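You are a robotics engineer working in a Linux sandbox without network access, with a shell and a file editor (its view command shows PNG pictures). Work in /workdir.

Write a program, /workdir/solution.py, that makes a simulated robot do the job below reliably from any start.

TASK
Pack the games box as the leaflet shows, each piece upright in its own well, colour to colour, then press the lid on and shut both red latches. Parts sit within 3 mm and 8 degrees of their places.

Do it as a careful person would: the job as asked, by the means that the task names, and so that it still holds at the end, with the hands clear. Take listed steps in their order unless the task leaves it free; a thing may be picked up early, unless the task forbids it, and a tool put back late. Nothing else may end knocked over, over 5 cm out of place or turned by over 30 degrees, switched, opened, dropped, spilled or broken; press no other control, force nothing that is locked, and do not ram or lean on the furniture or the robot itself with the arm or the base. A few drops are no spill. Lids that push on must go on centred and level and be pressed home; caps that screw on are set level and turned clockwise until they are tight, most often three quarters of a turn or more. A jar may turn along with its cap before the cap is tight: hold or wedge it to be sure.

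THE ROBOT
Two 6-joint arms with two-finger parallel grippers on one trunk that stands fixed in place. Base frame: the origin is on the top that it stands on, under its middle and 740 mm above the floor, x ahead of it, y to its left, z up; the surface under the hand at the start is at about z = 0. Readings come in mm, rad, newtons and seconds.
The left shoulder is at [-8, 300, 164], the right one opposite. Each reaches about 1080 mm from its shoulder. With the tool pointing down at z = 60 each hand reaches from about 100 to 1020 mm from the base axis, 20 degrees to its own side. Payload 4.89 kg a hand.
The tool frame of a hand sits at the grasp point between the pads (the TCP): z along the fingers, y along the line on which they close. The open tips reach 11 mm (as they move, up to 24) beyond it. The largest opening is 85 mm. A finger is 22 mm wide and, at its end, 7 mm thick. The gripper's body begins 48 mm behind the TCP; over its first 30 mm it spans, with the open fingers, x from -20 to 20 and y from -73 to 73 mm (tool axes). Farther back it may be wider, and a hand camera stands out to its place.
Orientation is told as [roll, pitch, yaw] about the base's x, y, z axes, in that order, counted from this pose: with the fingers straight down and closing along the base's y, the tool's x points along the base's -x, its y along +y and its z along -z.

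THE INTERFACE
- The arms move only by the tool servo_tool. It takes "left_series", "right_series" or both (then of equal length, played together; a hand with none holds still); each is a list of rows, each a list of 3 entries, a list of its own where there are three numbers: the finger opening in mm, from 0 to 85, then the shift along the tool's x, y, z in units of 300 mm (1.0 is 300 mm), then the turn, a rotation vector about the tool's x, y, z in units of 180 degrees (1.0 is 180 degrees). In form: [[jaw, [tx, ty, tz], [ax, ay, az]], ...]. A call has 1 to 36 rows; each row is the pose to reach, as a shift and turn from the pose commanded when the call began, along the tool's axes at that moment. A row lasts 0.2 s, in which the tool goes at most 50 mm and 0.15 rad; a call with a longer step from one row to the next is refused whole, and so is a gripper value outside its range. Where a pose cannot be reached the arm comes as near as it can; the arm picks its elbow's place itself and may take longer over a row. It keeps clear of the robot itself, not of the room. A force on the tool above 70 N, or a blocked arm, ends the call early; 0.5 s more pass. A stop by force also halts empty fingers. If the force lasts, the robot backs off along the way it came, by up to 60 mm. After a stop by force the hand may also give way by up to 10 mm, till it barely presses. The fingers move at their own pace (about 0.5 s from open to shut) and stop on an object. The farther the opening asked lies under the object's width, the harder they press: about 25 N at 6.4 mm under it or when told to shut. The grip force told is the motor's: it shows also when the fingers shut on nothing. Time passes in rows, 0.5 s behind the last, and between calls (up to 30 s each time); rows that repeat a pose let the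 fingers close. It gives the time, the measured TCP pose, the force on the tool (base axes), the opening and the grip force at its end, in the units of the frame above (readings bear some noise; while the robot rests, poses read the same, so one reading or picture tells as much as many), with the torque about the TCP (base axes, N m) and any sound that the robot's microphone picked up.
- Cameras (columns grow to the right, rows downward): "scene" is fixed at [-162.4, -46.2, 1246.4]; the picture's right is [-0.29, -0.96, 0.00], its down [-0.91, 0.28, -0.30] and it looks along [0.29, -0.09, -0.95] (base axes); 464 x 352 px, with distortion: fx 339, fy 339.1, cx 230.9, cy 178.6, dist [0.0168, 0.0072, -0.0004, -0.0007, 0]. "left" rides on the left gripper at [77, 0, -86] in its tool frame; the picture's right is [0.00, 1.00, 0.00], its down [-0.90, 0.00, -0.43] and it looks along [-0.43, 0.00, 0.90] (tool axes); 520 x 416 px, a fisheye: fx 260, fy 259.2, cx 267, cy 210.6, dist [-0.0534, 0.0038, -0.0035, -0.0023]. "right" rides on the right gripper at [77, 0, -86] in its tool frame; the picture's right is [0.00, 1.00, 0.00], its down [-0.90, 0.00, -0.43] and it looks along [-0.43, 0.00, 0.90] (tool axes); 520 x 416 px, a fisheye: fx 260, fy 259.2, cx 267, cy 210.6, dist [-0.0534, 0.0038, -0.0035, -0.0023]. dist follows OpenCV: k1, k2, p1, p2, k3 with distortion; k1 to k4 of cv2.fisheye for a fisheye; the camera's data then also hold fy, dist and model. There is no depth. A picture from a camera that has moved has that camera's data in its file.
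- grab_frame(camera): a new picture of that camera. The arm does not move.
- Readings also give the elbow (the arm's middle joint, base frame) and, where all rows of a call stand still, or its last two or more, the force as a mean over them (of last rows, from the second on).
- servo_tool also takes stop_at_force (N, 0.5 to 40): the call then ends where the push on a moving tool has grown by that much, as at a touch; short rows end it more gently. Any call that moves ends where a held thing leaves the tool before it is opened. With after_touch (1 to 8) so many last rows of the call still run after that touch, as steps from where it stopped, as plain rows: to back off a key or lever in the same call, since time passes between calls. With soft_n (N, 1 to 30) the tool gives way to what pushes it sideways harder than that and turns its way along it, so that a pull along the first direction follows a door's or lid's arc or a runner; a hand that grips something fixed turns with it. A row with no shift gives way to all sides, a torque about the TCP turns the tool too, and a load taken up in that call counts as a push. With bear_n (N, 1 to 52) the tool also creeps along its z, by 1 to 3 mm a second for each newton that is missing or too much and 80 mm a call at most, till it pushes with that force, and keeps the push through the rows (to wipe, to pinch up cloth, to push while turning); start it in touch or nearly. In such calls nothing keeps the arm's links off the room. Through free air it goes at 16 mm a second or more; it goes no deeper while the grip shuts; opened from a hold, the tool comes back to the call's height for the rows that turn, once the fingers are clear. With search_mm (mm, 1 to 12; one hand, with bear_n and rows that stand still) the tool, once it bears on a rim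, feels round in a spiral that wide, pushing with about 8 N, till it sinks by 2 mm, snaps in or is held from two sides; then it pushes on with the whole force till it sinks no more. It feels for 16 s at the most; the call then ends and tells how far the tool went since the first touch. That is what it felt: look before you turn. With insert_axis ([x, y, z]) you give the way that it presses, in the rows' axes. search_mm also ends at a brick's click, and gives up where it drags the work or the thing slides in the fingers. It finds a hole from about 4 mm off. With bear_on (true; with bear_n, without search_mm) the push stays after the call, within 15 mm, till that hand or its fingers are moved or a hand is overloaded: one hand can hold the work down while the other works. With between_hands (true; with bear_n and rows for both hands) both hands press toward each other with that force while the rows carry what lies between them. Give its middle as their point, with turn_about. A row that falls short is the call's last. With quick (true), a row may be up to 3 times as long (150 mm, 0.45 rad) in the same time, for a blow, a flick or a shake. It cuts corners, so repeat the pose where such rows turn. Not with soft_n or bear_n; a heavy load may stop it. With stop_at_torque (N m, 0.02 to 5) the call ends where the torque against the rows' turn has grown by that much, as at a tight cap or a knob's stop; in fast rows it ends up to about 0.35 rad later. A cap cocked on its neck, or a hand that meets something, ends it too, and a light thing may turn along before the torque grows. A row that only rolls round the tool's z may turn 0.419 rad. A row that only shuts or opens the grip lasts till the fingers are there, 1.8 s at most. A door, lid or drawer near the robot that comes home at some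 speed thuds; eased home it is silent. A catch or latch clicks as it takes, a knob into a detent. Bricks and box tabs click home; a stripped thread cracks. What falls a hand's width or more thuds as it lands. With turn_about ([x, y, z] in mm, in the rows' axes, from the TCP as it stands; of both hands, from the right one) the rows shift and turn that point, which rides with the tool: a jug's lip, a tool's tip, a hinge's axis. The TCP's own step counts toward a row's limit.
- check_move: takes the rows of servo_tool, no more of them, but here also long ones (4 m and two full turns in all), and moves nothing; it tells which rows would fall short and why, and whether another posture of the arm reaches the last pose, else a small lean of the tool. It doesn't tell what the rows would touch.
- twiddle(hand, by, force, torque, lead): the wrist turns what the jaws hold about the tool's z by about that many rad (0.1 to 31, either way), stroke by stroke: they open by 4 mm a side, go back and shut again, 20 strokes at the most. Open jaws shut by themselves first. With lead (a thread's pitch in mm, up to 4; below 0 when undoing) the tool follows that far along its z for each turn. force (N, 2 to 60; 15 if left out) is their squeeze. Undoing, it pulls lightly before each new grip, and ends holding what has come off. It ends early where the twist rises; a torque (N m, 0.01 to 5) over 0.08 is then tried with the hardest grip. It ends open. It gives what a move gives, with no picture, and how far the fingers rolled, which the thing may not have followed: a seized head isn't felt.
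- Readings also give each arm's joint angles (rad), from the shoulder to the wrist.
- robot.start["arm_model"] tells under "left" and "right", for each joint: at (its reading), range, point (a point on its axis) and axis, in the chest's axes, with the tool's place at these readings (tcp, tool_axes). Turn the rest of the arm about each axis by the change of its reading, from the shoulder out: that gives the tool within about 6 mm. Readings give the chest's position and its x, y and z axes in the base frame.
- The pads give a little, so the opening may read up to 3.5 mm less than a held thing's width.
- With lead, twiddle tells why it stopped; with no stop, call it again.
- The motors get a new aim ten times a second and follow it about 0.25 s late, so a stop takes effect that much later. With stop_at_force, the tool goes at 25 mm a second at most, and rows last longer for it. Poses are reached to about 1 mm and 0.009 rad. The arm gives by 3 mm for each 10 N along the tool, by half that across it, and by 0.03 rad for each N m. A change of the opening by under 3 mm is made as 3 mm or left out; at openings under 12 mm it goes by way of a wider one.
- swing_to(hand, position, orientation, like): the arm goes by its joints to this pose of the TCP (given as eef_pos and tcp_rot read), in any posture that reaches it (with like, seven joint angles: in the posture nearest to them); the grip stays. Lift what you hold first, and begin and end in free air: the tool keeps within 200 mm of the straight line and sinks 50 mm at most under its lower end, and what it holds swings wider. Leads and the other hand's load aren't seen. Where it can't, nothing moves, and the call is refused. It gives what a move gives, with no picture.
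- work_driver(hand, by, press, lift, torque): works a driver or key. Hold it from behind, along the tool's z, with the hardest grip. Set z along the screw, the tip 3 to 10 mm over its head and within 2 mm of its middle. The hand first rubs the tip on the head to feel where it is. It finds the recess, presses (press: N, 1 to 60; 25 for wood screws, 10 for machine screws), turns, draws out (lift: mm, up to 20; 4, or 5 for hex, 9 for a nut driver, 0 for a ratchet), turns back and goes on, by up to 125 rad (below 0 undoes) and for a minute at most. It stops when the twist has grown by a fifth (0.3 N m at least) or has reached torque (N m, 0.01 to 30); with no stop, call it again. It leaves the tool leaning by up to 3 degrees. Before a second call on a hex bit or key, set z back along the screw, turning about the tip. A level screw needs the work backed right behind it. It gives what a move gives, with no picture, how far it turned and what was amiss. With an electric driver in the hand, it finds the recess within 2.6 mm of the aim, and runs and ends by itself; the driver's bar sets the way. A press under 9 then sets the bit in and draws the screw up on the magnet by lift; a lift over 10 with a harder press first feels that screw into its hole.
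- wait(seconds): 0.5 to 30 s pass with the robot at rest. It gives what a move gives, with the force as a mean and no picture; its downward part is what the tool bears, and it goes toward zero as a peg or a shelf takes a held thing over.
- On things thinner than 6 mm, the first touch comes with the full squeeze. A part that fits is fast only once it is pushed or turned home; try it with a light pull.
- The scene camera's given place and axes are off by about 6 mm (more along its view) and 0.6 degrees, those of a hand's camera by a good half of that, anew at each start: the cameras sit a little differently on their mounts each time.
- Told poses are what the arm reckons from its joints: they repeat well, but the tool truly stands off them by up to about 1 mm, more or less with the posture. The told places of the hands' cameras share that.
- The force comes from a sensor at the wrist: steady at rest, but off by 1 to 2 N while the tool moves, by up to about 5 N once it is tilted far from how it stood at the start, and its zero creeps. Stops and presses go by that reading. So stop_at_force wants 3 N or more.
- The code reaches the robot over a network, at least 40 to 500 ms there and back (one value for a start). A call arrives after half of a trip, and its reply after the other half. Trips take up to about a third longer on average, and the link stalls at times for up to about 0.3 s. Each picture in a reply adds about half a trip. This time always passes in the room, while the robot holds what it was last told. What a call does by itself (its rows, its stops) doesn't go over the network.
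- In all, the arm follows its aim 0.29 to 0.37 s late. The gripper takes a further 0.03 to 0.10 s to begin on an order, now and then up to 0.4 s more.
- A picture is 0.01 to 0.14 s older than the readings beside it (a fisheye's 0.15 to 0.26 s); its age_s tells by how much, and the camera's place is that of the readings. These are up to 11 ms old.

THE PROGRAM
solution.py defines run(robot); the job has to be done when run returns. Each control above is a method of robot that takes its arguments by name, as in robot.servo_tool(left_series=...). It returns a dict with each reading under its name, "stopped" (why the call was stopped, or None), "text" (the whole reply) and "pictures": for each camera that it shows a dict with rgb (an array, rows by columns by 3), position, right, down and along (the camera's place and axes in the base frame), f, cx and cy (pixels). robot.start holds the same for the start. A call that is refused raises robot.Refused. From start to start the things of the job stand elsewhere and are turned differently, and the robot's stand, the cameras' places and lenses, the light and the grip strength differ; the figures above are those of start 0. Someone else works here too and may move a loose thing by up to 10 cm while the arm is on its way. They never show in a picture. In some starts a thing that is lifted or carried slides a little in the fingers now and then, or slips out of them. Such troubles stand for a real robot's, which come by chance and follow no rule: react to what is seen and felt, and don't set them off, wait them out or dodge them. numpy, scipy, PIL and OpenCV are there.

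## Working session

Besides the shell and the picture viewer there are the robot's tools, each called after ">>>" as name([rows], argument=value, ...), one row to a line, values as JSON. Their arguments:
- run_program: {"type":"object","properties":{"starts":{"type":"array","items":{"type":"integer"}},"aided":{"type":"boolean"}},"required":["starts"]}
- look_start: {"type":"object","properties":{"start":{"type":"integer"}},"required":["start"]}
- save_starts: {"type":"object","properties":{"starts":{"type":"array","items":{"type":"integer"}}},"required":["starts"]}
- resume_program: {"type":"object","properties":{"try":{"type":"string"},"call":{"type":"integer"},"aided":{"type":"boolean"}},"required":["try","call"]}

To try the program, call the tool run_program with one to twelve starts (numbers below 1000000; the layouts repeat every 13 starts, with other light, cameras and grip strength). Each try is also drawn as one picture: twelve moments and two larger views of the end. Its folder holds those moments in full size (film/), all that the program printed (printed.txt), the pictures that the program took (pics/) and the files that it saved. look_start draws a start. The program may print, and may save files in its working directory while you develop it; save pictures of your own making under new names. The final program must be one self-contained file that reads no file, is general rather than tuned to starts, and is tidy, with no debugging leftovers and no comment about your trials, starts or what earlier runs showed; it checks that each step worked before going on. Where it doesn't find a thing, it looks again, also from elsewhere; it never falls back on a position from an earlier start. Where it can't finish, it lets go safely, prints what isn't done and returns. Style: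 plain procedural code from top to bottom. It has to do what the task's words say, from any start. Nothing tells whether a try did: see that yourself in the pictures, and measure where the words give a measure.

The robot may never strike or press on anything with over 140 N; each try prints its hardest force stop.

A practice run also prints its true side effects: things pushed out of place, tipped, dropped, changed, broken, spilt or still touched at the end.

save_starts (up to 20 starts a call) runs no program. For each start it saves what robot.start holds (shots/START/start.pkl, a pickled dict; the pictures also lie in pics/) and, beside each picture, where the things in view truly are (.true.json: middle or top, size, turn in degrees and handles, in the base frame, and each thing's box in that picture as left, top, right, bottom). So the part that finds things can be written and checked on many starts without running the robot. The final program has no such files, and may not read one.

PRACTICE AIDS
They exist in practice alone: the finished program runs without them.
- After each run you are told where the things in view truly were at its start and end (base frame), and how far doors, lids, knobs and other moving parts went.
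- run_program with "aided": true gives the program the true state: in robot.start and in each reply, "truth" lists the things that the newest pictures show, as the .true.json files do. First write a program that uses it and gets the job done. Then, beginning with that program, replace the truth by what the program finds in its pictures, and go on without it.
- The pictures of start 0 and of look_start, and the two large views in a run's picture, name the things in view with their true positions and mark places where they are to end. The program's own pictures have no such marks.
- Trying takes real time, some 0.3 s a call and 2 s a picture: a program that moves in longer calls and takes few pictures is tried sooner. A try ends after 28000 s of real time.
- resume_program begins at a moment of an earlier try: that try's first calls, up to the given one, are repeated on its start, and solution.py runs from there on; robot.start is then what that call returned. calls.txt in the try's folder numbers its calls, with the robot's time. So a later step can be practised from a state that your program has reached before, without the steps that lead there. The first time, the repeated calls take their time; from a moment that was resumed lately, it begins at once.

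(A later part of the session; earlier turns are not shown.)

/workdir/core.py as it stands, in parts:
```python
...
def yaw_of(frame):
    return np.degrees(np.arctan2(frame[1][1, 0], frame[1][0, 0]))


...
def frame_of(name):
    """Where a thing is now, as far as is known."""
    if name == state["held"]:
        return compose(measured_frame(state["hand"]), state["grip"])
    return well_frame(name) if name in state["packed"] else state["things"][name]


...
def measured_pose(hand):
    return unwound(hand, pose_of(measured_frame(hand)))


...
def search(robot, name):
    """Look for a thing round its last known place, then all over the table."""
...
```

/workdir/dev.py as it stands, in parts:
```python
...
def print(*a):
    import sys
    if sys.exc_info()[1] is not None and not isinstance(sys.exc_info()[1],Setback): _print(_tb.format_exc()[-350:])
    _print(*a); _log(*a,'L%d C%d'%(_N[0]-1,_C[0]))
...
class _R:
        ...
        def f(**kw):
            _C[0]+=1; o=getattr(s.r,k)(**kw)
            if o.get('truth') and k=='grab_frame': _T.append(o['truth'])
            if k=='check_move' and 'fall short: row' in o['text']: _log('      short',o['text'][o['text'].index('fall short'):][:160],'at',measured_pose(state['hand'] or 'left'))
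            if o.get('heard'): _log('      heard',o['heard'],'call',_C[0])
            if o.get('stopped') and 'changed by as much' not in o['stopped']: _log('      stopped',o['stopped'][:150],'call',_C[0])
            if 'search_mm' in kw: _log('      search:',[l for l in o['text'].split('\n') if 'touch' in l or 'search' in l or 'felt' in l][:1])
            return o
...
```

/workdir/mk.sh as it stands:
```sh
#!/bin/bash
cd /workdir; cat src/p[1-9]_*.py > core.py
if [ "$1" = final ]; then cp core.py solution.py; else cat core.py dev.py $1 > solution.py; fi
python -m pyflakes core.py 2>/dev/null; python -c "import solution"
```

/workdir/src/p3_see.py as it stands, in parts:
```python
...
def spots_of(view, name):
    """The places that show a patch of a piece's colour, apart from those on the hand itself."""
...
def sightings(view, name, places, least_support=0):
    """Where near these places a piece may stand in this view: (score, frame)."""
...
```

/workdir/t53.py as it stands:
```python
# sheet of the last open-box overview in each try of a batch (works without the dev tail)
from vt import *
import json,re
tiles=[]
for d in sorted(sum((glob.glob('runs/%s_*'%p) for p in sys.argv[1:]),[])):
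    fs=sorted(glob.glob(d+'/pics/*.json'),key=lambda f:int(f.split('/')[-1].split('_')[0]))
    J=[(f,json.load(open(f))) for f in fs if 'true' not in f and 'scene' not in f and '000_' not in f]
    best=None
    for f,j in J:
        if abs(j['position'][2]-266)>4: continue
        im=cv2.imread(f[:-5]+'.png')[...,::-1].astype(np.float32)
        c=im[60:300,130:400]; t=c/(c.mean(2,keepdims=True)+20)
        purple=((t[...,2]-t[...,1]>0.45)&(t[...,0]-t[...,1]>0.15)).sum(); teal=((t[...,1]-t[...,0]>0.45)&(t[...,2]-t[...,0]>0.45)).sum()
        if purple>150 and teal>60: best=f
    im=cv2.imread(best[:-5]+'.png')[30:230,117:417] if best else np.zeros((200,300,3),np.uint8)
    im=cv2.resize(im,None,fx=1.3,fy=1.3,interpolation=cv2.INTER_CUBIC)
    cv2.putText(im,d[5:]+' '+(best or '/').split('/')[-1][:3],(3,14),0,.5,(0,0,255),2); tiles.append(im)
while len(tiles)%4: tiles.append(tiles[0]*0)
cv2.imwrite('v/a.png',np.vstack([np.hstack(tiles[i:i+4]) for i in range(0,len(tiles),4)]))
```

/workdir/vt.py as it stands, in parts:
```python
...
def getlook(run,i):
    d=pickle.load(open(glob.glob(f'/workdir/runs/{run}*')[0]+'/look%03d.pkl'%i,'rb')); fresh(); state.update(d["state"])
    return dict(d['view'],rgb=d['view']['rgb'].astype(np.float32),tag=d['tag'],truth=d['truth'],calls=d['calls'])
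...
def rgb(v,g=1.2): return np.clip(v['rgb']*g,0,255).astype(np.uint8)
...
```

>>> run_program(starts=[203,210,212,213,214,216,218,219,220,221,223,229])

```text
start 203: the program ran to its end; ended at 1025 s after 609 calls; force stops 0; side effects: none; picture: runs/059_start203/film.png
truly, at the start (base frame, mm): games box middle [318.0, -19.0, 29.0], turned 0.0 degrees; wooden insert middle [493.0, -254.0, 19.0], turned 80.0 degrees; pawn middle [197.0, -323.0, 20.0], turned 89.0 degrees; pawn middle [49.0, -235.0, 20.0], turned 158.0 degrees; pawn middle [198.0, -395.0, 20.0], turned -41.0 degrees; pawn middle [94.0, -107.0, 20.0], turned -116.0 degrees; die middle [145.0, -28.0, 11.0], turned 93.0 degrees; counter tub middle [262.0, -248.0, 17.0], turned 163.0 degrees; die middle [198.0, -149.0, 11.0], turned -68.0 degrees; counter tub middle [304.0, -329.0, 17.0], turned -53.0 degrees; sand timer middle [213.0, 109.0, 21.0], turned -3.0 degrees; card pack middle [188.0, -198.0, 21.0], turned -10.0 degrees; dice shaker middle [31.0, -90.0, 20.0], turned 129.0 degrees; games box lid middle [299.0, 368.0, 10.0], turned -174.0 degrees; tennis ball middle [307.0, -458.0, 38.0], turned 102.0 degrees; games box leaflet middle [569.0, 100.0, 133.0], turned -90.0 degrees
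truly, at the end (base frame, mm): games box lid middle [317.0, -19.0, 55.0], turned -180.0 degrees; games box right latch middle [451.0, -18.0, 54.0], turned to -0.0 degrees (shut 0.0, open 120.0); games box left latch middle [183.0, -20.0, 54.0], turned to -0.0 degrees (shut 0.0, open 120.0); games box leaflet middle [569.0, 100.0, 133.0], turned -90.0 degrees
truly, parts that move: games box right latch turns from 0 (shut) to 120 (open) degrees: 118.1 at the start, -0 to 119 on the way, -0 at the end; games box left latch turns from 0 (shut) to 120 (open) degrees: 118.1 at the start, -0 to 118.7 on the way, -0 at the end
Setback: the second die is not to be seen in its place
The box is packed, its lid is on and both latches are shut.
cpu 153 looks 72 calls 609

start 210: the program ran to its end; ended at 1090 s after 542 calls; force stops 0; side effects: none; picture: runs/059_start210/film.png
truly, at the start (base frame, mm): games box middle [255.0, 159.0, 29.0], turned -90.0 degrees; wooden insert middle [559.0, -199.0, 19.0], turned -20.0 degrees; pawn middle [242.0, -110.0, 20.0], turned 28.0 degrees; pawn middle [76.0, -187.0, 20.0], turned 72.0 degrees; pawn middle [235.0, -183.0, 20.0], turned -176.0 degrees; pawn middle [52.0, 63.0, 20.0], turned -41.0 degrees; die middle [392.0, 204.0, 11.0], turned -165.0 degrees; counter tub middle [188.0, -71.0, 17.0], turned 175.0 degrees; die middle [6.0, -243.0, 11.0], turned -161.0 degrees; counter tub middle [389.0, -19.0, 17.0], turned 164.0 degrees; sand timer middle [176.0, -9.0, 21.0], turned 120.0 degrees; card pack middle [407.0, 97.0, 21.0], turned 16.0 degrees; dice shaker middle [36.0, -81.0, 20.0], turned 31.0 degrees; games box lid middle [292.0, 464.0, 10.0], turned -178.0 degrees; games box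 leaflet middle [580.0, 140.0, 133.0], turned -88.0 degrees; games box left latch middle [256.0, 312.0, 32.0], turned to 118.0 degrees (shut 0.0, open 120.0)
truly, at the end (base frame, mm): games box lid middle [257.0, 160.0, 55.0], turned -90.0 degrees; games box left latch middle [258.0, 294.0, 54.0], turned to -0.0 degrees (shut 0.0, open 120.0); games box right latch middle [256.0, 25.0, 54.0], turned to -0.0 degrees (shut 0.0, open 120.0); games box leaflet middle [580.0, 140.0, 133.0], turned -88.0 degrees
truly, parts that move: games box left latch turns from 0 (shut) to 120 (open) degrees: 118 at the start, -0 to 119.3 on the way, -0 at the end; games box right latch turns from 0 (shut) to 120 (open) degrees: 118 at the start, -0 to 119.1 on the way, -0 at the end
The box is packed, its lid is on and both latches are shut.
cpu 135 looks 63 calls 542

start 212: the program ran to its end; ended at 855 s after 521 calls; force stops 0; side effects: none; picture: runs/059_start212/film.png
truly, at the start (base frame, mm): games box middle [276.0, 120.0, 29.0], turned -90.0 degrees; wooden insert middle [530.0, -213.0, 19.0], turned -55.0 degrees; pawn middle [231.0, -183.0, 20.0], turned 109.0 degrees; pawn middle [200.0, -73.0, 20.0], turned -31.0 degrees; pawn middle [66.0, -42.0, 20.0], turned 0.0 degrees; pawn middle [144.0, -49.0, 20.0], turned 98.0 degrees; die middle [96.0, 138.0, 11.0], turned -3.0 degrees; counter tub middle [273.0, -268.0, 17.0], turned -15.0 degrees; die middle [29.0, -132.0, 11.0], turned -55.0 degrees; counter tub middle [94.0, 87.0, 17.0], turned -65.0 degrees; sand timer middle [404.0, 145.0, 21.0], turned 77.0 degrees; card pack middle [43.0, -230.0, 21.0], turned -86.0 degrees; dice shaker middle [342.0, -121.0, 20.0],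 turned -142.0 degrees; games box lid middle [310.0, 425.0, 10.0], turned -178.0 degrees; games box leaflet middle [564.0, 172.0, 133.0], turned -90.0 degrees; games box right latch middle [276.0, -33.0, 32.0], turned to 118.0 degrees (shut 0.0, open 120.0)
truly, at the end (base frame, mm): games box lid middle [275.0, 118.0, 55.0], turned -90.0 degrees; games box left latch middle [275.0, 253.0, 54.0], turned to -0.0 degrees (shut 0.0, open 120.0); games box right latch middle [275.0, -16.0, 54.0], turned to -0.0 degrees (shut 0.0, open 120.0); games box leaflet middle [564.0, 172.0, 133.0], turned -90.0 degrees
truly, parts that move: games box right latch turns from 0 (shut) to 120 (open) degrees: 118 at the start, -0 to 118.9 on the way, -0 at the end; games box left latch turns from 0 (shut) to 120 (open) degrees: 118 at the start, -0 to 119.1 on the way, -0 at the end
The box is packed, its lid is on and both latches are shut.
cpu 126 looks 63 calls 521

start 213: the program ran to its end; ended at 785 s after 544 calls; force stops 0; side effects: none; picture: runs/059_start213/film.png
truly, at the start (base frame, mm): games box middle [263.0, 160.0, 29.0], turned -92.0 degrees; wooden insert middle [542.0, -217.0, 19.0], turned -99.0 degrees; pawn middle [445.0, 114.0, 20.0], turned 15.0 degrees; pawn middle [35.0, -99.0, 20.0], turned -64.0 degrees; pawn middle [143.0, -209.0, 20.0], turned -87.0 degrees; pawn middle [107.0, 92.0, 20.0], turned -59.0 degrees; die middle [363.0, -180.0, 11.0], turned 128.0 degrees; counter tub middle [393.0, 144.0, 17.0], turned 40.0 degrees; die middle [142.0, -37.0, 11.0], turned -133.0 degrees; counter tub middle [257.0, -183.0, 17.0], turned 174.0 degrees; sand timer middle [-31.0, -221.0, 21.0], turned -63.0 degrees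; card pack middle [287.0, -23.0, 21.0], turned 9.0 degrees; dice shaker middle [369.0, -83.0, 20.0], turned -144.0 degrees; games box lid middle [306.0, 464.0, 10.0], turned -180.0 degrees; games box leaflet middle [581.0, 150.0, 133.0], turned -89.0 degrees; tennis ball middle [343.0, -380.0, 38.0], turned 56.0 degrees
truly, at the end (base frame, mm): games box lid middle [263.0, 162.0, 55.0], turned -91.0 degrees; games box left latch middle [267.0, 296.0, 54.0], turned to -0.0 degrees (shut 0.0, open 120.0); games box right latch middle [260.0, 28.0, 54.0], turned to -0.0 degrees (shut 0.0, open 120.0); games box leaflet middle [581.0, 150.0, 133.0], turned -89.0 degrees
truly, parts that move: games box left latch turns from 0 (shut) to 120 (open) degrees: 118 at the start, -0 to 118.8 on the way, -0 at the end; games box right latch turns from 0 (shut) to 120 (open) degrees: 118 at the start, -0 to 118.6 on the way, -0 at the end
The box is packed, its lid is on and both latches are shut.
cpu 128 looks 64 calls 544

start 214: the program ran to its end; ended at 945 s after 549 calls; force stops 0; side effects: none; picture: runs/059_start214/film.png
truly, at the start (base frame, mm): games box middle [303.0, 182.0, 29.0], turned -180.0 degrees; wooden insert middle [535.0, -228.0, 19.0], turned 143.0 degrees; pawn middle [284.0, -120.0, 20.0], turned -81.0 degrees; pawn middle [55.0, -105.0, 20.0], turned 114.0 degrees; pawn middle [141.0, -142.0, 20.0], turned 30.0 degrees; pawn middle [207.0, 3.0, 20.0], turned -179.0 degrees; die middle [365.0, -219.0, 11.0], turned -48.0 degrees; counter tub middle [86.0, 21.0, 17.0], turned 97.0 degrees; die middle [180.0, -253.0, 11.0], turned 141.0 degrees; counter tub middle [66.0, -197.0, 17.0], turned -39.0 degrees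; sand timer middle [382.0, 5.0, 21.0], turned 35.0 degrees; card pack middle [208.0, -115.0, 21.0], turned 108.0 degrees; dice shaker middle [292.0, -14.0, 20.0], turned -59.0 degrees; games box lid middle [281.0, 408.0, 10.0], turned -179.0 degrees; games box leaflet middle [549.0, 158.0, 133.0], turned -91.0 degrees; games box left latch middle [456.0, 182.0, 33.0], turned to 117.8 degrees (shut 0.0, open 120.0)
truly, at the end (base frame, mm): games box middle [306.0, 183.0, 29.0], turned 180.0 degrees; wooden insert middle [305.0, 184.0, 23.0], turned -180.0 degrees; pawn middle [371.0, 231.0, 28.0], turned -95.0 degrees; pawn middle [326.0, 230.0, 28.0], turned 69.0 degrees; pawn middle [284.0, 231.0, 28.0], turned 30.0 degrees; pawn middle [239.0, 230.0, 28.0], turned -74.0 degrees; die middle [386.0, 184.0, 19.0], turned -90.0 degrees; counter tub middle [350.0, 184.0, 24.0], turned -68.0 degrees; die middle [223.0, 184.0, 19.0], turned -90.0 degrees; counter tub middle [259.0, 183.0, 24.0], turned -8.0 degrees; sand timer middle [375.0, 140.0, 28.0], turned 95.0 degrees; card pack middle [310.0, 139.0, 29.0], turned 180.0 degrees; dice shaker middle [239.0, 140.0, 27.0], turned 136.0 degrees; games box lid middle [306.0, 183.0, 55.0], turned 180.0 degrees; games box left latch middle [440.0, 182.0, 54.0], turned to -0.0 degrees (shut 0.0, open 120.0); games box right latch middle [171.0, 183.0, 54.0], turned to -0.0 degrees (shut 0.0, open 120.0)
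truly, parts that move: games box left latch turns from 0 (shut) to 120 (open) degrees: 117.8 at the start, -0 to 118.2 on the way, -0 at the end; games box right latch turns from 0 (shut) to 120 (open) degrees: 118.1 at the start, -0 to 119.1 on the way, -0 at the end
The box is packed, its lid is on and both latches are shut.
cpu 140 looks 67 calls 549

start 216: the program ran to its end; ended at 994 s after 632 calls; force stops 0; side effects: none; picture: runs/059_start216/film.png
truly, at the start (base frame, mm): games box middle [318.0, -19.0, 29.0], turned 0.0 degrees; wooden insert middle [493.0, -254.0, 19.0], turned 80.0 degrees; pawn middle [197.0, -323.0, 20.0], turned 89.0 degrees; pawn middle [49.0, -235.0, 20.0], turned 158.0 degrees; pawn middle [198.0, -395.0, 20.0], turned -41.0 degrees; pawn middle [94.0, -107.0, 20.0], turned -116.0 degrees; die middle [145.0, -28.0, 11.0], turned 93.0 degrees; counter tub middle [262.0, -248.0, 17.0], turned 163.0 degrees; die middle [198.0, -149.0, 11.0], turned -68.0 degrees; counter tub middle [304.0, -329.0, 17.0], turned -53.0 degrees; sand timer middle [213.0, 109.0, 21.0], turned -3.0 degrees; card pack middle [188.0, -198.0, 21.0], turned -10.0 degrees; dice shaker middle [31.0, -90.0, 20.0], turned 129.0 degrees; games box lid middle [299.0, 368.0, 10.0], turned -174.0 degrees; games box leaflet middle [569.0, 100.0, 133.0], turned -90.0 degrees; games box right latch middle [470.0, -19.0, 32.0], turned to 118.1 degrees (shut 0.0, open 120.0)
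truly, at the end (base frame, mm): games box lid middle [317.0, -19.0, 55.0], turned -179.0 degrees; games box left latch middle [183.0, -20.0, 54.0], turned to -0.0 degrees (shut 0.0, open 120.0); games box right latch middle [452.0, -18.0, 54.0], turned to -0.0 degrees (shut 0.0, open 120.0); games box leaflet middle [569.0, 100.0, 133.0], turned -90.0 degrees
truly, parts that move: games box right latch turns from 0 (shut) to 120 (open) degrees: 118.1 at the start, -0 to 118.9 on the way, -0 at the end; games box left latch turns from 0 (shut) to 120 (open) degrees: 118.1 at the start, -0 to 118.6 on the way, -0 at the end
Setback: the second die is not to be seen in its place
The box is packed, its lid is on and both latches are shut.
cpu 156 looks 75 calls 632

start 218: the program ran to its end; ended at 826 s after 522 calls; force stops 0; side effects: none; picture: runs/059_start218/film.png
truly, at the start (base frame, mm): games box middle [286.0, 15.0, 29.0], turned -88.0 degrees; wooden insert middle [461.0, -321.0, 19.0], turned -81.0 degrees; pawn middle [100.0, -163.0, 20.0], turned -161.0 degrees; pawn middle [263.0, -245.0, 20.0], turned 28.0 degrees; pawn middle [203.0, -373.0, 20.0], turned -153.0 degrees; die middle [155.0, -16.0, 11.0], turned -73.0 degrees; counter tub middle [283.0, -334.0, 17.0], turned 100.0 degrees; die middle [432.0, -90.0, 11.0], turned -160.0 degrees; counter tub middle [426.0, -22.0, 17.0], turned -64.0 degrees; sand timer middle [13.0, -233.0, 21.0], turned 80.0 degrees; card pack middle [232.0, -176.0, 21.0], turned 84.0 degrees; dice shaker middle [312.0, -207.0, 20.0], turned 79.0 degrees; games box lid middle [311.0, 321.0, 10.0], turned -176.0 degrees; games box leaflet middle [585.0, 89.0, 133.0], turned -90.0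 degrees; games box left latch middle [281.0, 168.0, 32.0], turned to 118.0 degrees (shut 0.0, open 120.0); tennis ball middle [324.0, -511.0, 38.0], turned 85.0 degrees
truly, at the end (base frame, mm): wooden insert middle [286.0, 16.0, 23.0], turned -88.0 degrees; games box lid middle [286.0, 16.0, 55.0], turned -87.0 degrees; games box left latch middle [281.0, 150.0, 54.0], turned to -0.0 degrees (shut 0.0, open 120.0); games box right latch middle [292.0, -119.0, 54.0], turned to -0.0 degrees (shut 0.0, open 120.0); games box leaflet middle [585.0, 89.0, 133.0], turned -90.0 degrees
truly, parts that move: games box left latch turns from 0 (shut) to 120 (open) degrees: 118 at the start, -0 to 118.7 on the way, -0 at the end; games box right latch turns from 0 (shut) to 120 (open) degrees: 118 at the start, -0 to 118.5 on the way, -0 at the end
The box is packed, its lid is on and both latches are shut.
cpu 131 looks 64 calls 522

start 219: the program ran to its end; ended at 843 s after 529 calls; force stops 0; side effects: none; picture: runs/059_start219/film.png
truly, at the start (base frame, mm): games box middle [293.0, 90.0, 29.0], turned -90.0 degrees; wooden insert middle [435.0, -205.0, 19.0], turned -91.0 degrees; pawn middle [109.0, -147.0, 20.0], turned -2.0 degrees; pawn middle [159.0, -62.0, 20.0], turned -95.0 degrees; pawn middle [224.0, -113.0, 20.0], turned 152.0 degrees; pawn middle [23.0, -176.0, 20.0], turned 105.0 degrees; die middle [282.0, -270.0, 11.0], turned 39.0 degrees; counter tub middle [446.0, -15.0, 17.0], turned 52.0 degrees; die middle [269.0, -133.0, 11.0], turned -79.0 degrees; counter tub middle [172.0, -158.0, 17.0], turned -11.0 degrees; sand timer middle [205.0, -301.0, 21.0], turned 117.0 degrees; card pack middle [135.0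, 16.0, 21.0], turned 113.0 degrees; dice shaker middle [303.0, -195.0, 20.0], turned -116.0 degrees; games box lid middle [328.0, 395.0, 10.0], turned -178.0 degrees; games box leaflet middle [580.0, 185.0, 133.0], turned -89.0 degrees; games box right latch middle [294.0, -62.0, 32.0], turned to 118.0 degrees (shut 0.0, open 120.0)
truly, at the end (base frame, mm): games box lid middle [294.0, 88.0, 55.0], turned -90.0 degrees; games box left latch middle [294.0, 222.0, 54.0], turned to -0.0 degrees (shut 0.0, open 120.0); games box right latch middle [294.0, -47.0, 54.0], turned to -0.0 degrees (shut 0.0, open 120.0); games box leaflet middle [580.0, 185.0, 133.0], turned -89.0 degrees
truly, parts that move: games box right latch turns from 0 (shut) to 120 (open) degrees: 118 at the start, -0 to 118.5 on the way, -0 at the end; games box left latch turns from 0 (shut) to 120 (open) degrees: 118 at the start, -0 to 118.7 on the way, -0 at the end
The box is packed, its lid is on and both latches are shut.
cpu 127 looks 62 calls 529

start 220: the program ran to its end; ended at 880 s after 534 calls; force stops 0; side effects: none; picture: runs/059_start220/film.png
truly, at the start (base frame, mm): games box middle [268.0, 121.0, 29.0], turned -89.0 degrees; wooden insert middle [448.0, -201.0, 19.0], turned -89.0 degrees; pawn middle [418.0, 46.0, 20.0], turned 149.0 degrees; pawn middle [114.0, -208.0, 20.0], turned -20.0 degrees; pawn middle [161.0, -368.0, 20.0], turned -101.0 degrees; pawn middle [290.0, -110.0, 20.0], turned 11.0 degrees; die middle [228.0, -264.0, 11.0], turned -1.0 degrees; counter tub middle [341.0, -107.0, 17.0], turned -12.0 degrees; die middle [151.0, -141.0, 11.0], turned -75.0 degrees; counter tub middle [163.0, -193.0, 17.0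], turned -8.0 degrees; sand timer middle [88.0, 149.0, 21.0], turned 20.0 degrees; card pack middle [415.0, 117.0, 21.0], turned 168.0 degrees; dice shaker middle [221.0, -92.0, 20.0], turned -48.0 degrees; games box lid middle [298.0, 426.0, 10.0], turned -177.0 degrees; cedar block middle [385.0, -720.0, 9.0], turned 98.0 degrees; games box right latch middle [271.0, -32.0, 32.0], turned to 118.0 degrees (shut 0.0, open 120.0)
truly, at the end (base frame, mm): games box middle [268.0, 124.0, 29.0], turned -90.0 degrees; wooden insert middle [269.0, 124.0, 23.0], turned -90.0 degrees; games box lid middle [268.0, 124.0, 55.0], turned -89.0 degrees; games box left latch middle [267.0, 258.0, 54.0], turned to -0.0 degrees (shut 0.0, open 120.0); games box right latch middle [268.0, -11.0, 54.0], turned to -0.0 degrees (shut 0.0, open 120.0); games box leaflet middle [586.0, 223.0, 133.0], turned -90.0 degrees
truly, parts that move: games box right latch turns from 0 (shut) to 120 (open) degrees: 118 at the start, -0 to 118.9 on the way, -0 at the end; games box left latch turns from 0 (shut) to 120 (open) degrees: 118 at the start, -0 to 119.1 on the way, -0 at the end
The box is packed, its lid is on and both latches are shut.
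cpu 131 looks 62 calls 534

start 221: the program ran to its end; ended at 788 s after 532 calls; force stops 0; side effects: none; picture: runs/059_start221/film.png
truly, at the start (base frame, mm): games box middle [200.0, 97.0, 29.0], turned 108.0 degrees; wooden insert middle [491.0, -269.0, 19.0], turned -37.0 degrees; pawn middle [209.0, -344.0, 20.0], turned -93.0 degrees; pawn middle [236.0, -115.0, 20.0], turned -90.0 degrees; pawn middle [246.0, -205.0, 20.0], turned 142.0 degrees; pawn middle [411.0, 100.0, 20.0], turned -169.0 degrees; die middle [40.0, -155.0, 11.0], turned 27.0 degrees; counter tub middle [179.0, -178.0, 17.0], turned -19.0 degrees; die middle [225.0, -390.0, 11.0], turned -116.0 degrees; counter tub middle [164.0, -329.0, 17.0], turned -20.0 degrees; sand timer middle [363.0, -37.0, 21.0], turned 81.0 degrees; card pack middle [427.0, -19.0, 21.0], turned 151.0 degrees; dice shaker middle [225.0, -286.0, 20.0], turned -5.0 degrees; games box lid middle [313.0, 409.0, 10.0], turned -172.0 degrees; games box leaflet middle [582.0, 119.0, 133.0], turned -90.0 degrees; games box left latch middle [248.0, -48.0, 32.0], turned to 118.1 degrees (shut 0.0, open 120.0)
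truly, at the end (base frame, mm): games box lid middle [200.0, 95.0, 55.0], turned 107.0 degrees; games box left latch middle [239.0, -34.0, 54.0], turned to -0.0 degrees (shut 0.0, open 120.0); games box right latch middle [160.0, 223.0, 54.0], turned to -0.0 degrees (shut 0.0, open 120.0); games box leaflet middle [582.0, 119.0, 133.0], turned -90.0 degrees
truly, parts that move: games box left latch turns from 0 (shut) to 120 (open) degrees: 118.1 at the start, -0 to 119.2 on the way, -0 at the end; games box right latch turns from 0 (shut) to 120 (open) degrees: 118.1 at the start, -0 to 119 on the way, -0 at the end
The box is packed, its lid is on and both latches are shut.
cpu 128 looks 62 calls 532

start 223: the program ran to its end; ended at 822 s after 543 calls; force stops 0; side effects: none; picture: runs/059_start223/film.png
truly, at the start (base frame, mm): games box middle [255.0, 159.0, 29.0], turned -90.0 degrees; wooden insert middle [559.0, -199.0, 19.0], turned -20.0 degrees; pawn middle [242.0, -110.0, 20.0], turned 28.0 degrees; pawn middle [76.0, -187.0, 20.0], turned 72.0 degrees; pawn middle [235.0, -184.0, 20.0], turned -176.0 degrees; pawn middle [53.0, 63.0, 20.0], turned -41.0 degrees; die middle [392.0, 204.0, 11.0], turned -165.0 degrees; counter tub middle [188.0, -71.0, 17.0], turned 175.0 degrees; die middle [6.0, -243.0, 11.0], turned -161.0 degrees; counter tub middle [389.0, -19.0, 17.0], turned 164.0 degrees; sand timer middle [176.0, -10.0, 21.0], turned 120.0 degrees; card pack middle [407.0, 96.0, 21.0], turned 16.0 degrees; dice shaker middle [36.0, -81.0, 20.0], turned 31.0 degrees; games box lid middle [292.0, 464.0, 10.0], turned -178.0 degrees; games box leaflet middle [580.0, 139.0, 133.0], turned -88.0 degrees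; games box left latch middle [256.0, 312.0, 32.0], turned to 118.0 degrees (shut 0.0, open 120.0)
truly, at the end (base frame, mm): games box lid middle [255.0, 160.0, 55.0], turned -90.0 degrees; games box left latch middle [255.0, 295.0, 54.0], turned to -0.0 degrees (shut 0.0, open 120.0); games box right latch middle [255.0, 26.0, 54.0], turned to -0.0 degrees (shut 0.0, open 120.0); games box leaflet middle [580.0, 139.0, 133.0], turned -88.0 degrees
truly, parts that move: games box left latch turns from 0 (shut) to 120 (open) degrees: 118 at the start, -0 to 118.8 on the way, -0 at the end; games box right latch turns from 0 (shut) to 120 (open) degrees: 118 at the start, -0 to 118.6 on the way, -0 at the end
The box is packed, its lid is on and both latches are shut.
cpu 142 looks 64 calls 543

start 229: the program ran to its end; ended at 1041 s after 613 calls; force stops 0; side effects: none; picture: runs/059_start229/film.png
truly, at the start (base frame, mm): games box middle [318.0, -19.0, 29.0], turned 0.0 degrees; wooden insert middle [493.0, -254.0, 19.0], turned 80.0 degrees; pawn middle [197.0, -323.0, 20.0], turned 89.0 degrees; pawn middle [49.0, -235.0, 20.0], turned 158.0 degrees; pawn middle [198.0, -395.0, 20.0], turned -41.0 degrees; pawn middle [94.0, -107.0, 20.0], turned -116.0 degrees; die middle [145.0, -28.0, 11.0], turned 93.0 degrees; counter tub middle [262.0, -248.0, 17.0], turned 163.0 degrees; die middle [198.0, -149.0, 11.0], turned -68.0 degrees; counter tub middle [304.0, -329.0, 17.0], turned -53.0 degrees; sand timer middle [213.0, 109.0, 21.0], turned -3.0 degrees; card pack middle [188.0, -198.0, 21.0], turned -10.0 degrees; dice shaker middle [31.0, -90.0, 20.0], turned 129.0 degrees; games box lid middle [299.0, 368.0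, 10.0], turned -174.0 degrees; games box right latch middle [470.0, -19.0, 32.0], turned to 118.1 degrees (shut 0.0, open 120.0); games box leaflet middle [569.0, 100.0, 133.0], turned -90.0 degrees
truly, at the end (base frame, mm): games box lid middle [316.0, -19.0, 55.0], turned -178.0 degrees; games box left latch middle [182.0, -22.0, 54.0], turned to -0.0 degrees (shut 0.0, open 120.0); games box right latch middle [451.0, -16.0, 54.0], turned to -0.0 degrees (shut 0.0, open 120.0); games box leaflet middle [569.0, 100.0, 133.0], turned -90.0 degrees; tennis ball middle [307.0, -458.0, 38.0], turned 102.0 degrees; ball dish middle [307.0, -458.0, 15.0], turned -78.0 degrees
truly, parts that move: games box right latch turns from 0 (shut) to 120 (open) degrees: 118.1 at the start, -0 to 119 on the way, -0 at the end; games box left latch turns from 0 (shut) to 120 (open) degrees: 118.1 at the start, -0 to 118.7 on the way, -0 at the end
Setback: the second die is not to be seen in its place
The box is packed, its lid is on and both latches are shut.
cpu 143 looks 73 calls 613
```

```bash
cd /workdir && for s in 203 216 229; do echo == $s; grep -n -A5 "Setback" runs/059_start$s/log.txt | cut -c1-150; done; python t53.py 059; python - <<'E'
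from vt import *
import re
ims=[]
for s in (203,216,229):
    L=int(re.search(r'Setback.* L(\d+)',open(f'runs/059_start{s}/log.txt').read())[1]); v=getlook(f'059_start{s}',L)
    print([(round(float(a),2),f[0].round(0)) for a,f in sightings(v,'second die',[frame_of('second die')[0],*spots_of(v,'second die')])],frame_of('second die')[0],yaw_of(frame_of('second die')),measured_pose(v['hand']))
    ims.append(rgb(v))
cv2.imwrite('v/b.png',np.hstack(ims)[...,::-1])
E
```

```text
== 203
7:  208 Setback: the second die is not to be seen in its place L17 C116
8-  217 search second die (143.8,-26.6,0.0,5.4) L18
9-  249 examine second die [143.7 -27.1  11. ] tilt 0 L22 C140
10-  274 take second die right [133.3 -28.   37.2 182.3  -0.3   0.2] w22.1 dx10.6 L23 C153
11-  296 lower -0.5 at [409.2 -18.6  45.2   0.5   0.    0. ] miss [ 0.  -0.2] L24
12-  318 take purple tub right [ 302.6 -327.6   40.    -0.     0.1    0. ] w26.9 dx-0.3 L26 C182
== 216
7:  201 Setback: the second die is not to be seen in its place L18 C117
8-  209 search second die (142.8,-39.4,11.0,171.9) L19
9-  239 examine second die [145.5 -27.8  11. ] tilt 0 L23 C141
10-  260 take second die right [134.7 -28.4  36.7 182.7  -0.1   0. ] w22.1 dx10.9 L24 C153
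11-  283 lower -0.5 at [411.  -19.3  44.6   0.4   0.    0. ] miss [ 0.4 -0.2] L25
12-  305 take purple tub right [ 304.4 -328.3   40.7   -0.3    0.     0. ] w26.9 dx0.2 L27 C185
== 229
7:  211 Setback: the second die is not to be seen in its place L17 C113
8-  220 search second die (148.0,-37.3,15.6,-176.5) L18
9-  253 examine second die [144.3 -27.   11. ] tilt 0 L22 C137
10-  270 take second die right [133.6 -27.3  37.7 182.8   0.2   0.4] w22.1 dx10.6 L23 C146
11-  292 lower -0.6 at [408.2 -19.3  45.7   0.1   0.    0. ] miss [0.2 0. ] L24
12-  315 take purple tub right [ 302.4 -328.    40.6   -0.2   -0.4    0. ] w26.9 dx0.2 L26 C174
[] [144.2  -26.85   0.  ] 4.0599921074509995 [133.04 -27.79  81.32 183.59   0.17  -0.11]
[(0.13, array([139., -28.,   0.]))] [147.61 -27.87   0.  ] 4.213471656725341 [132.41 -28.93  84.35 184.27  11.92  -0.11]
[(0.05, array([129., -29.,   0.]))] [144.34 -20.47   0.  ] 5.599335539055963 [133.31 -21.48  82.58 185.42  -0.11  -0.  ]
```

View /workdir/v/a.png

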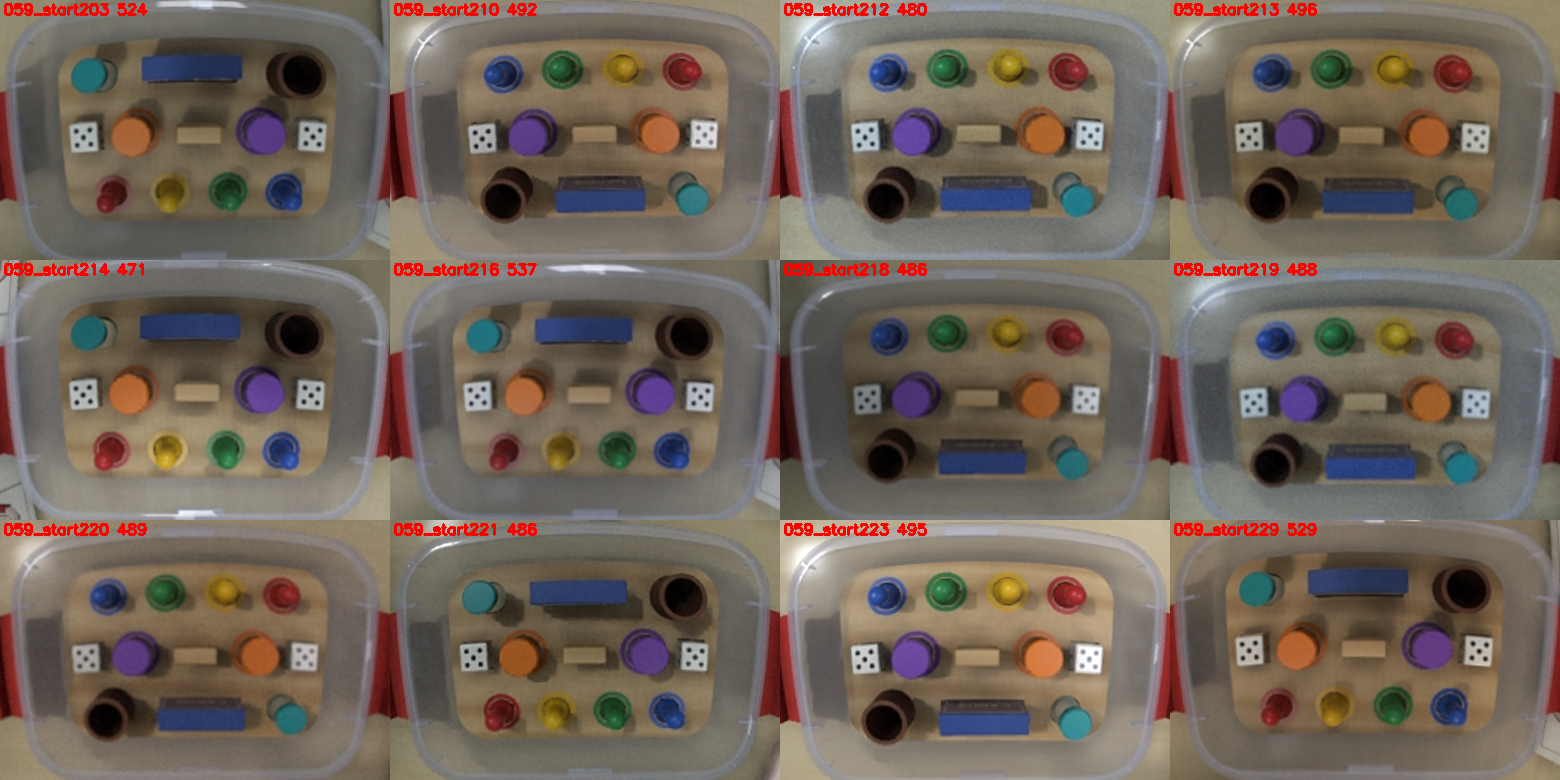

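View /workdir/v/b.png

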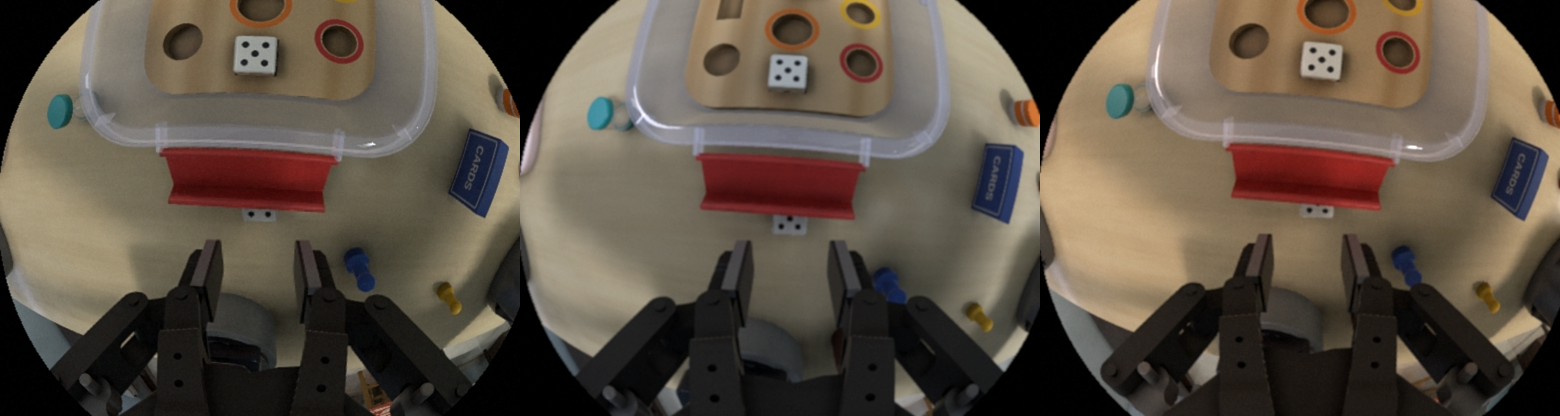

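```bash
cd /workdir && ./mk.sh final && wc -l solution.py && awk 'length>120' solution.py | head && python -m py_compile solution.py && echo ok
```

```text
1932 solution.py
ok
```

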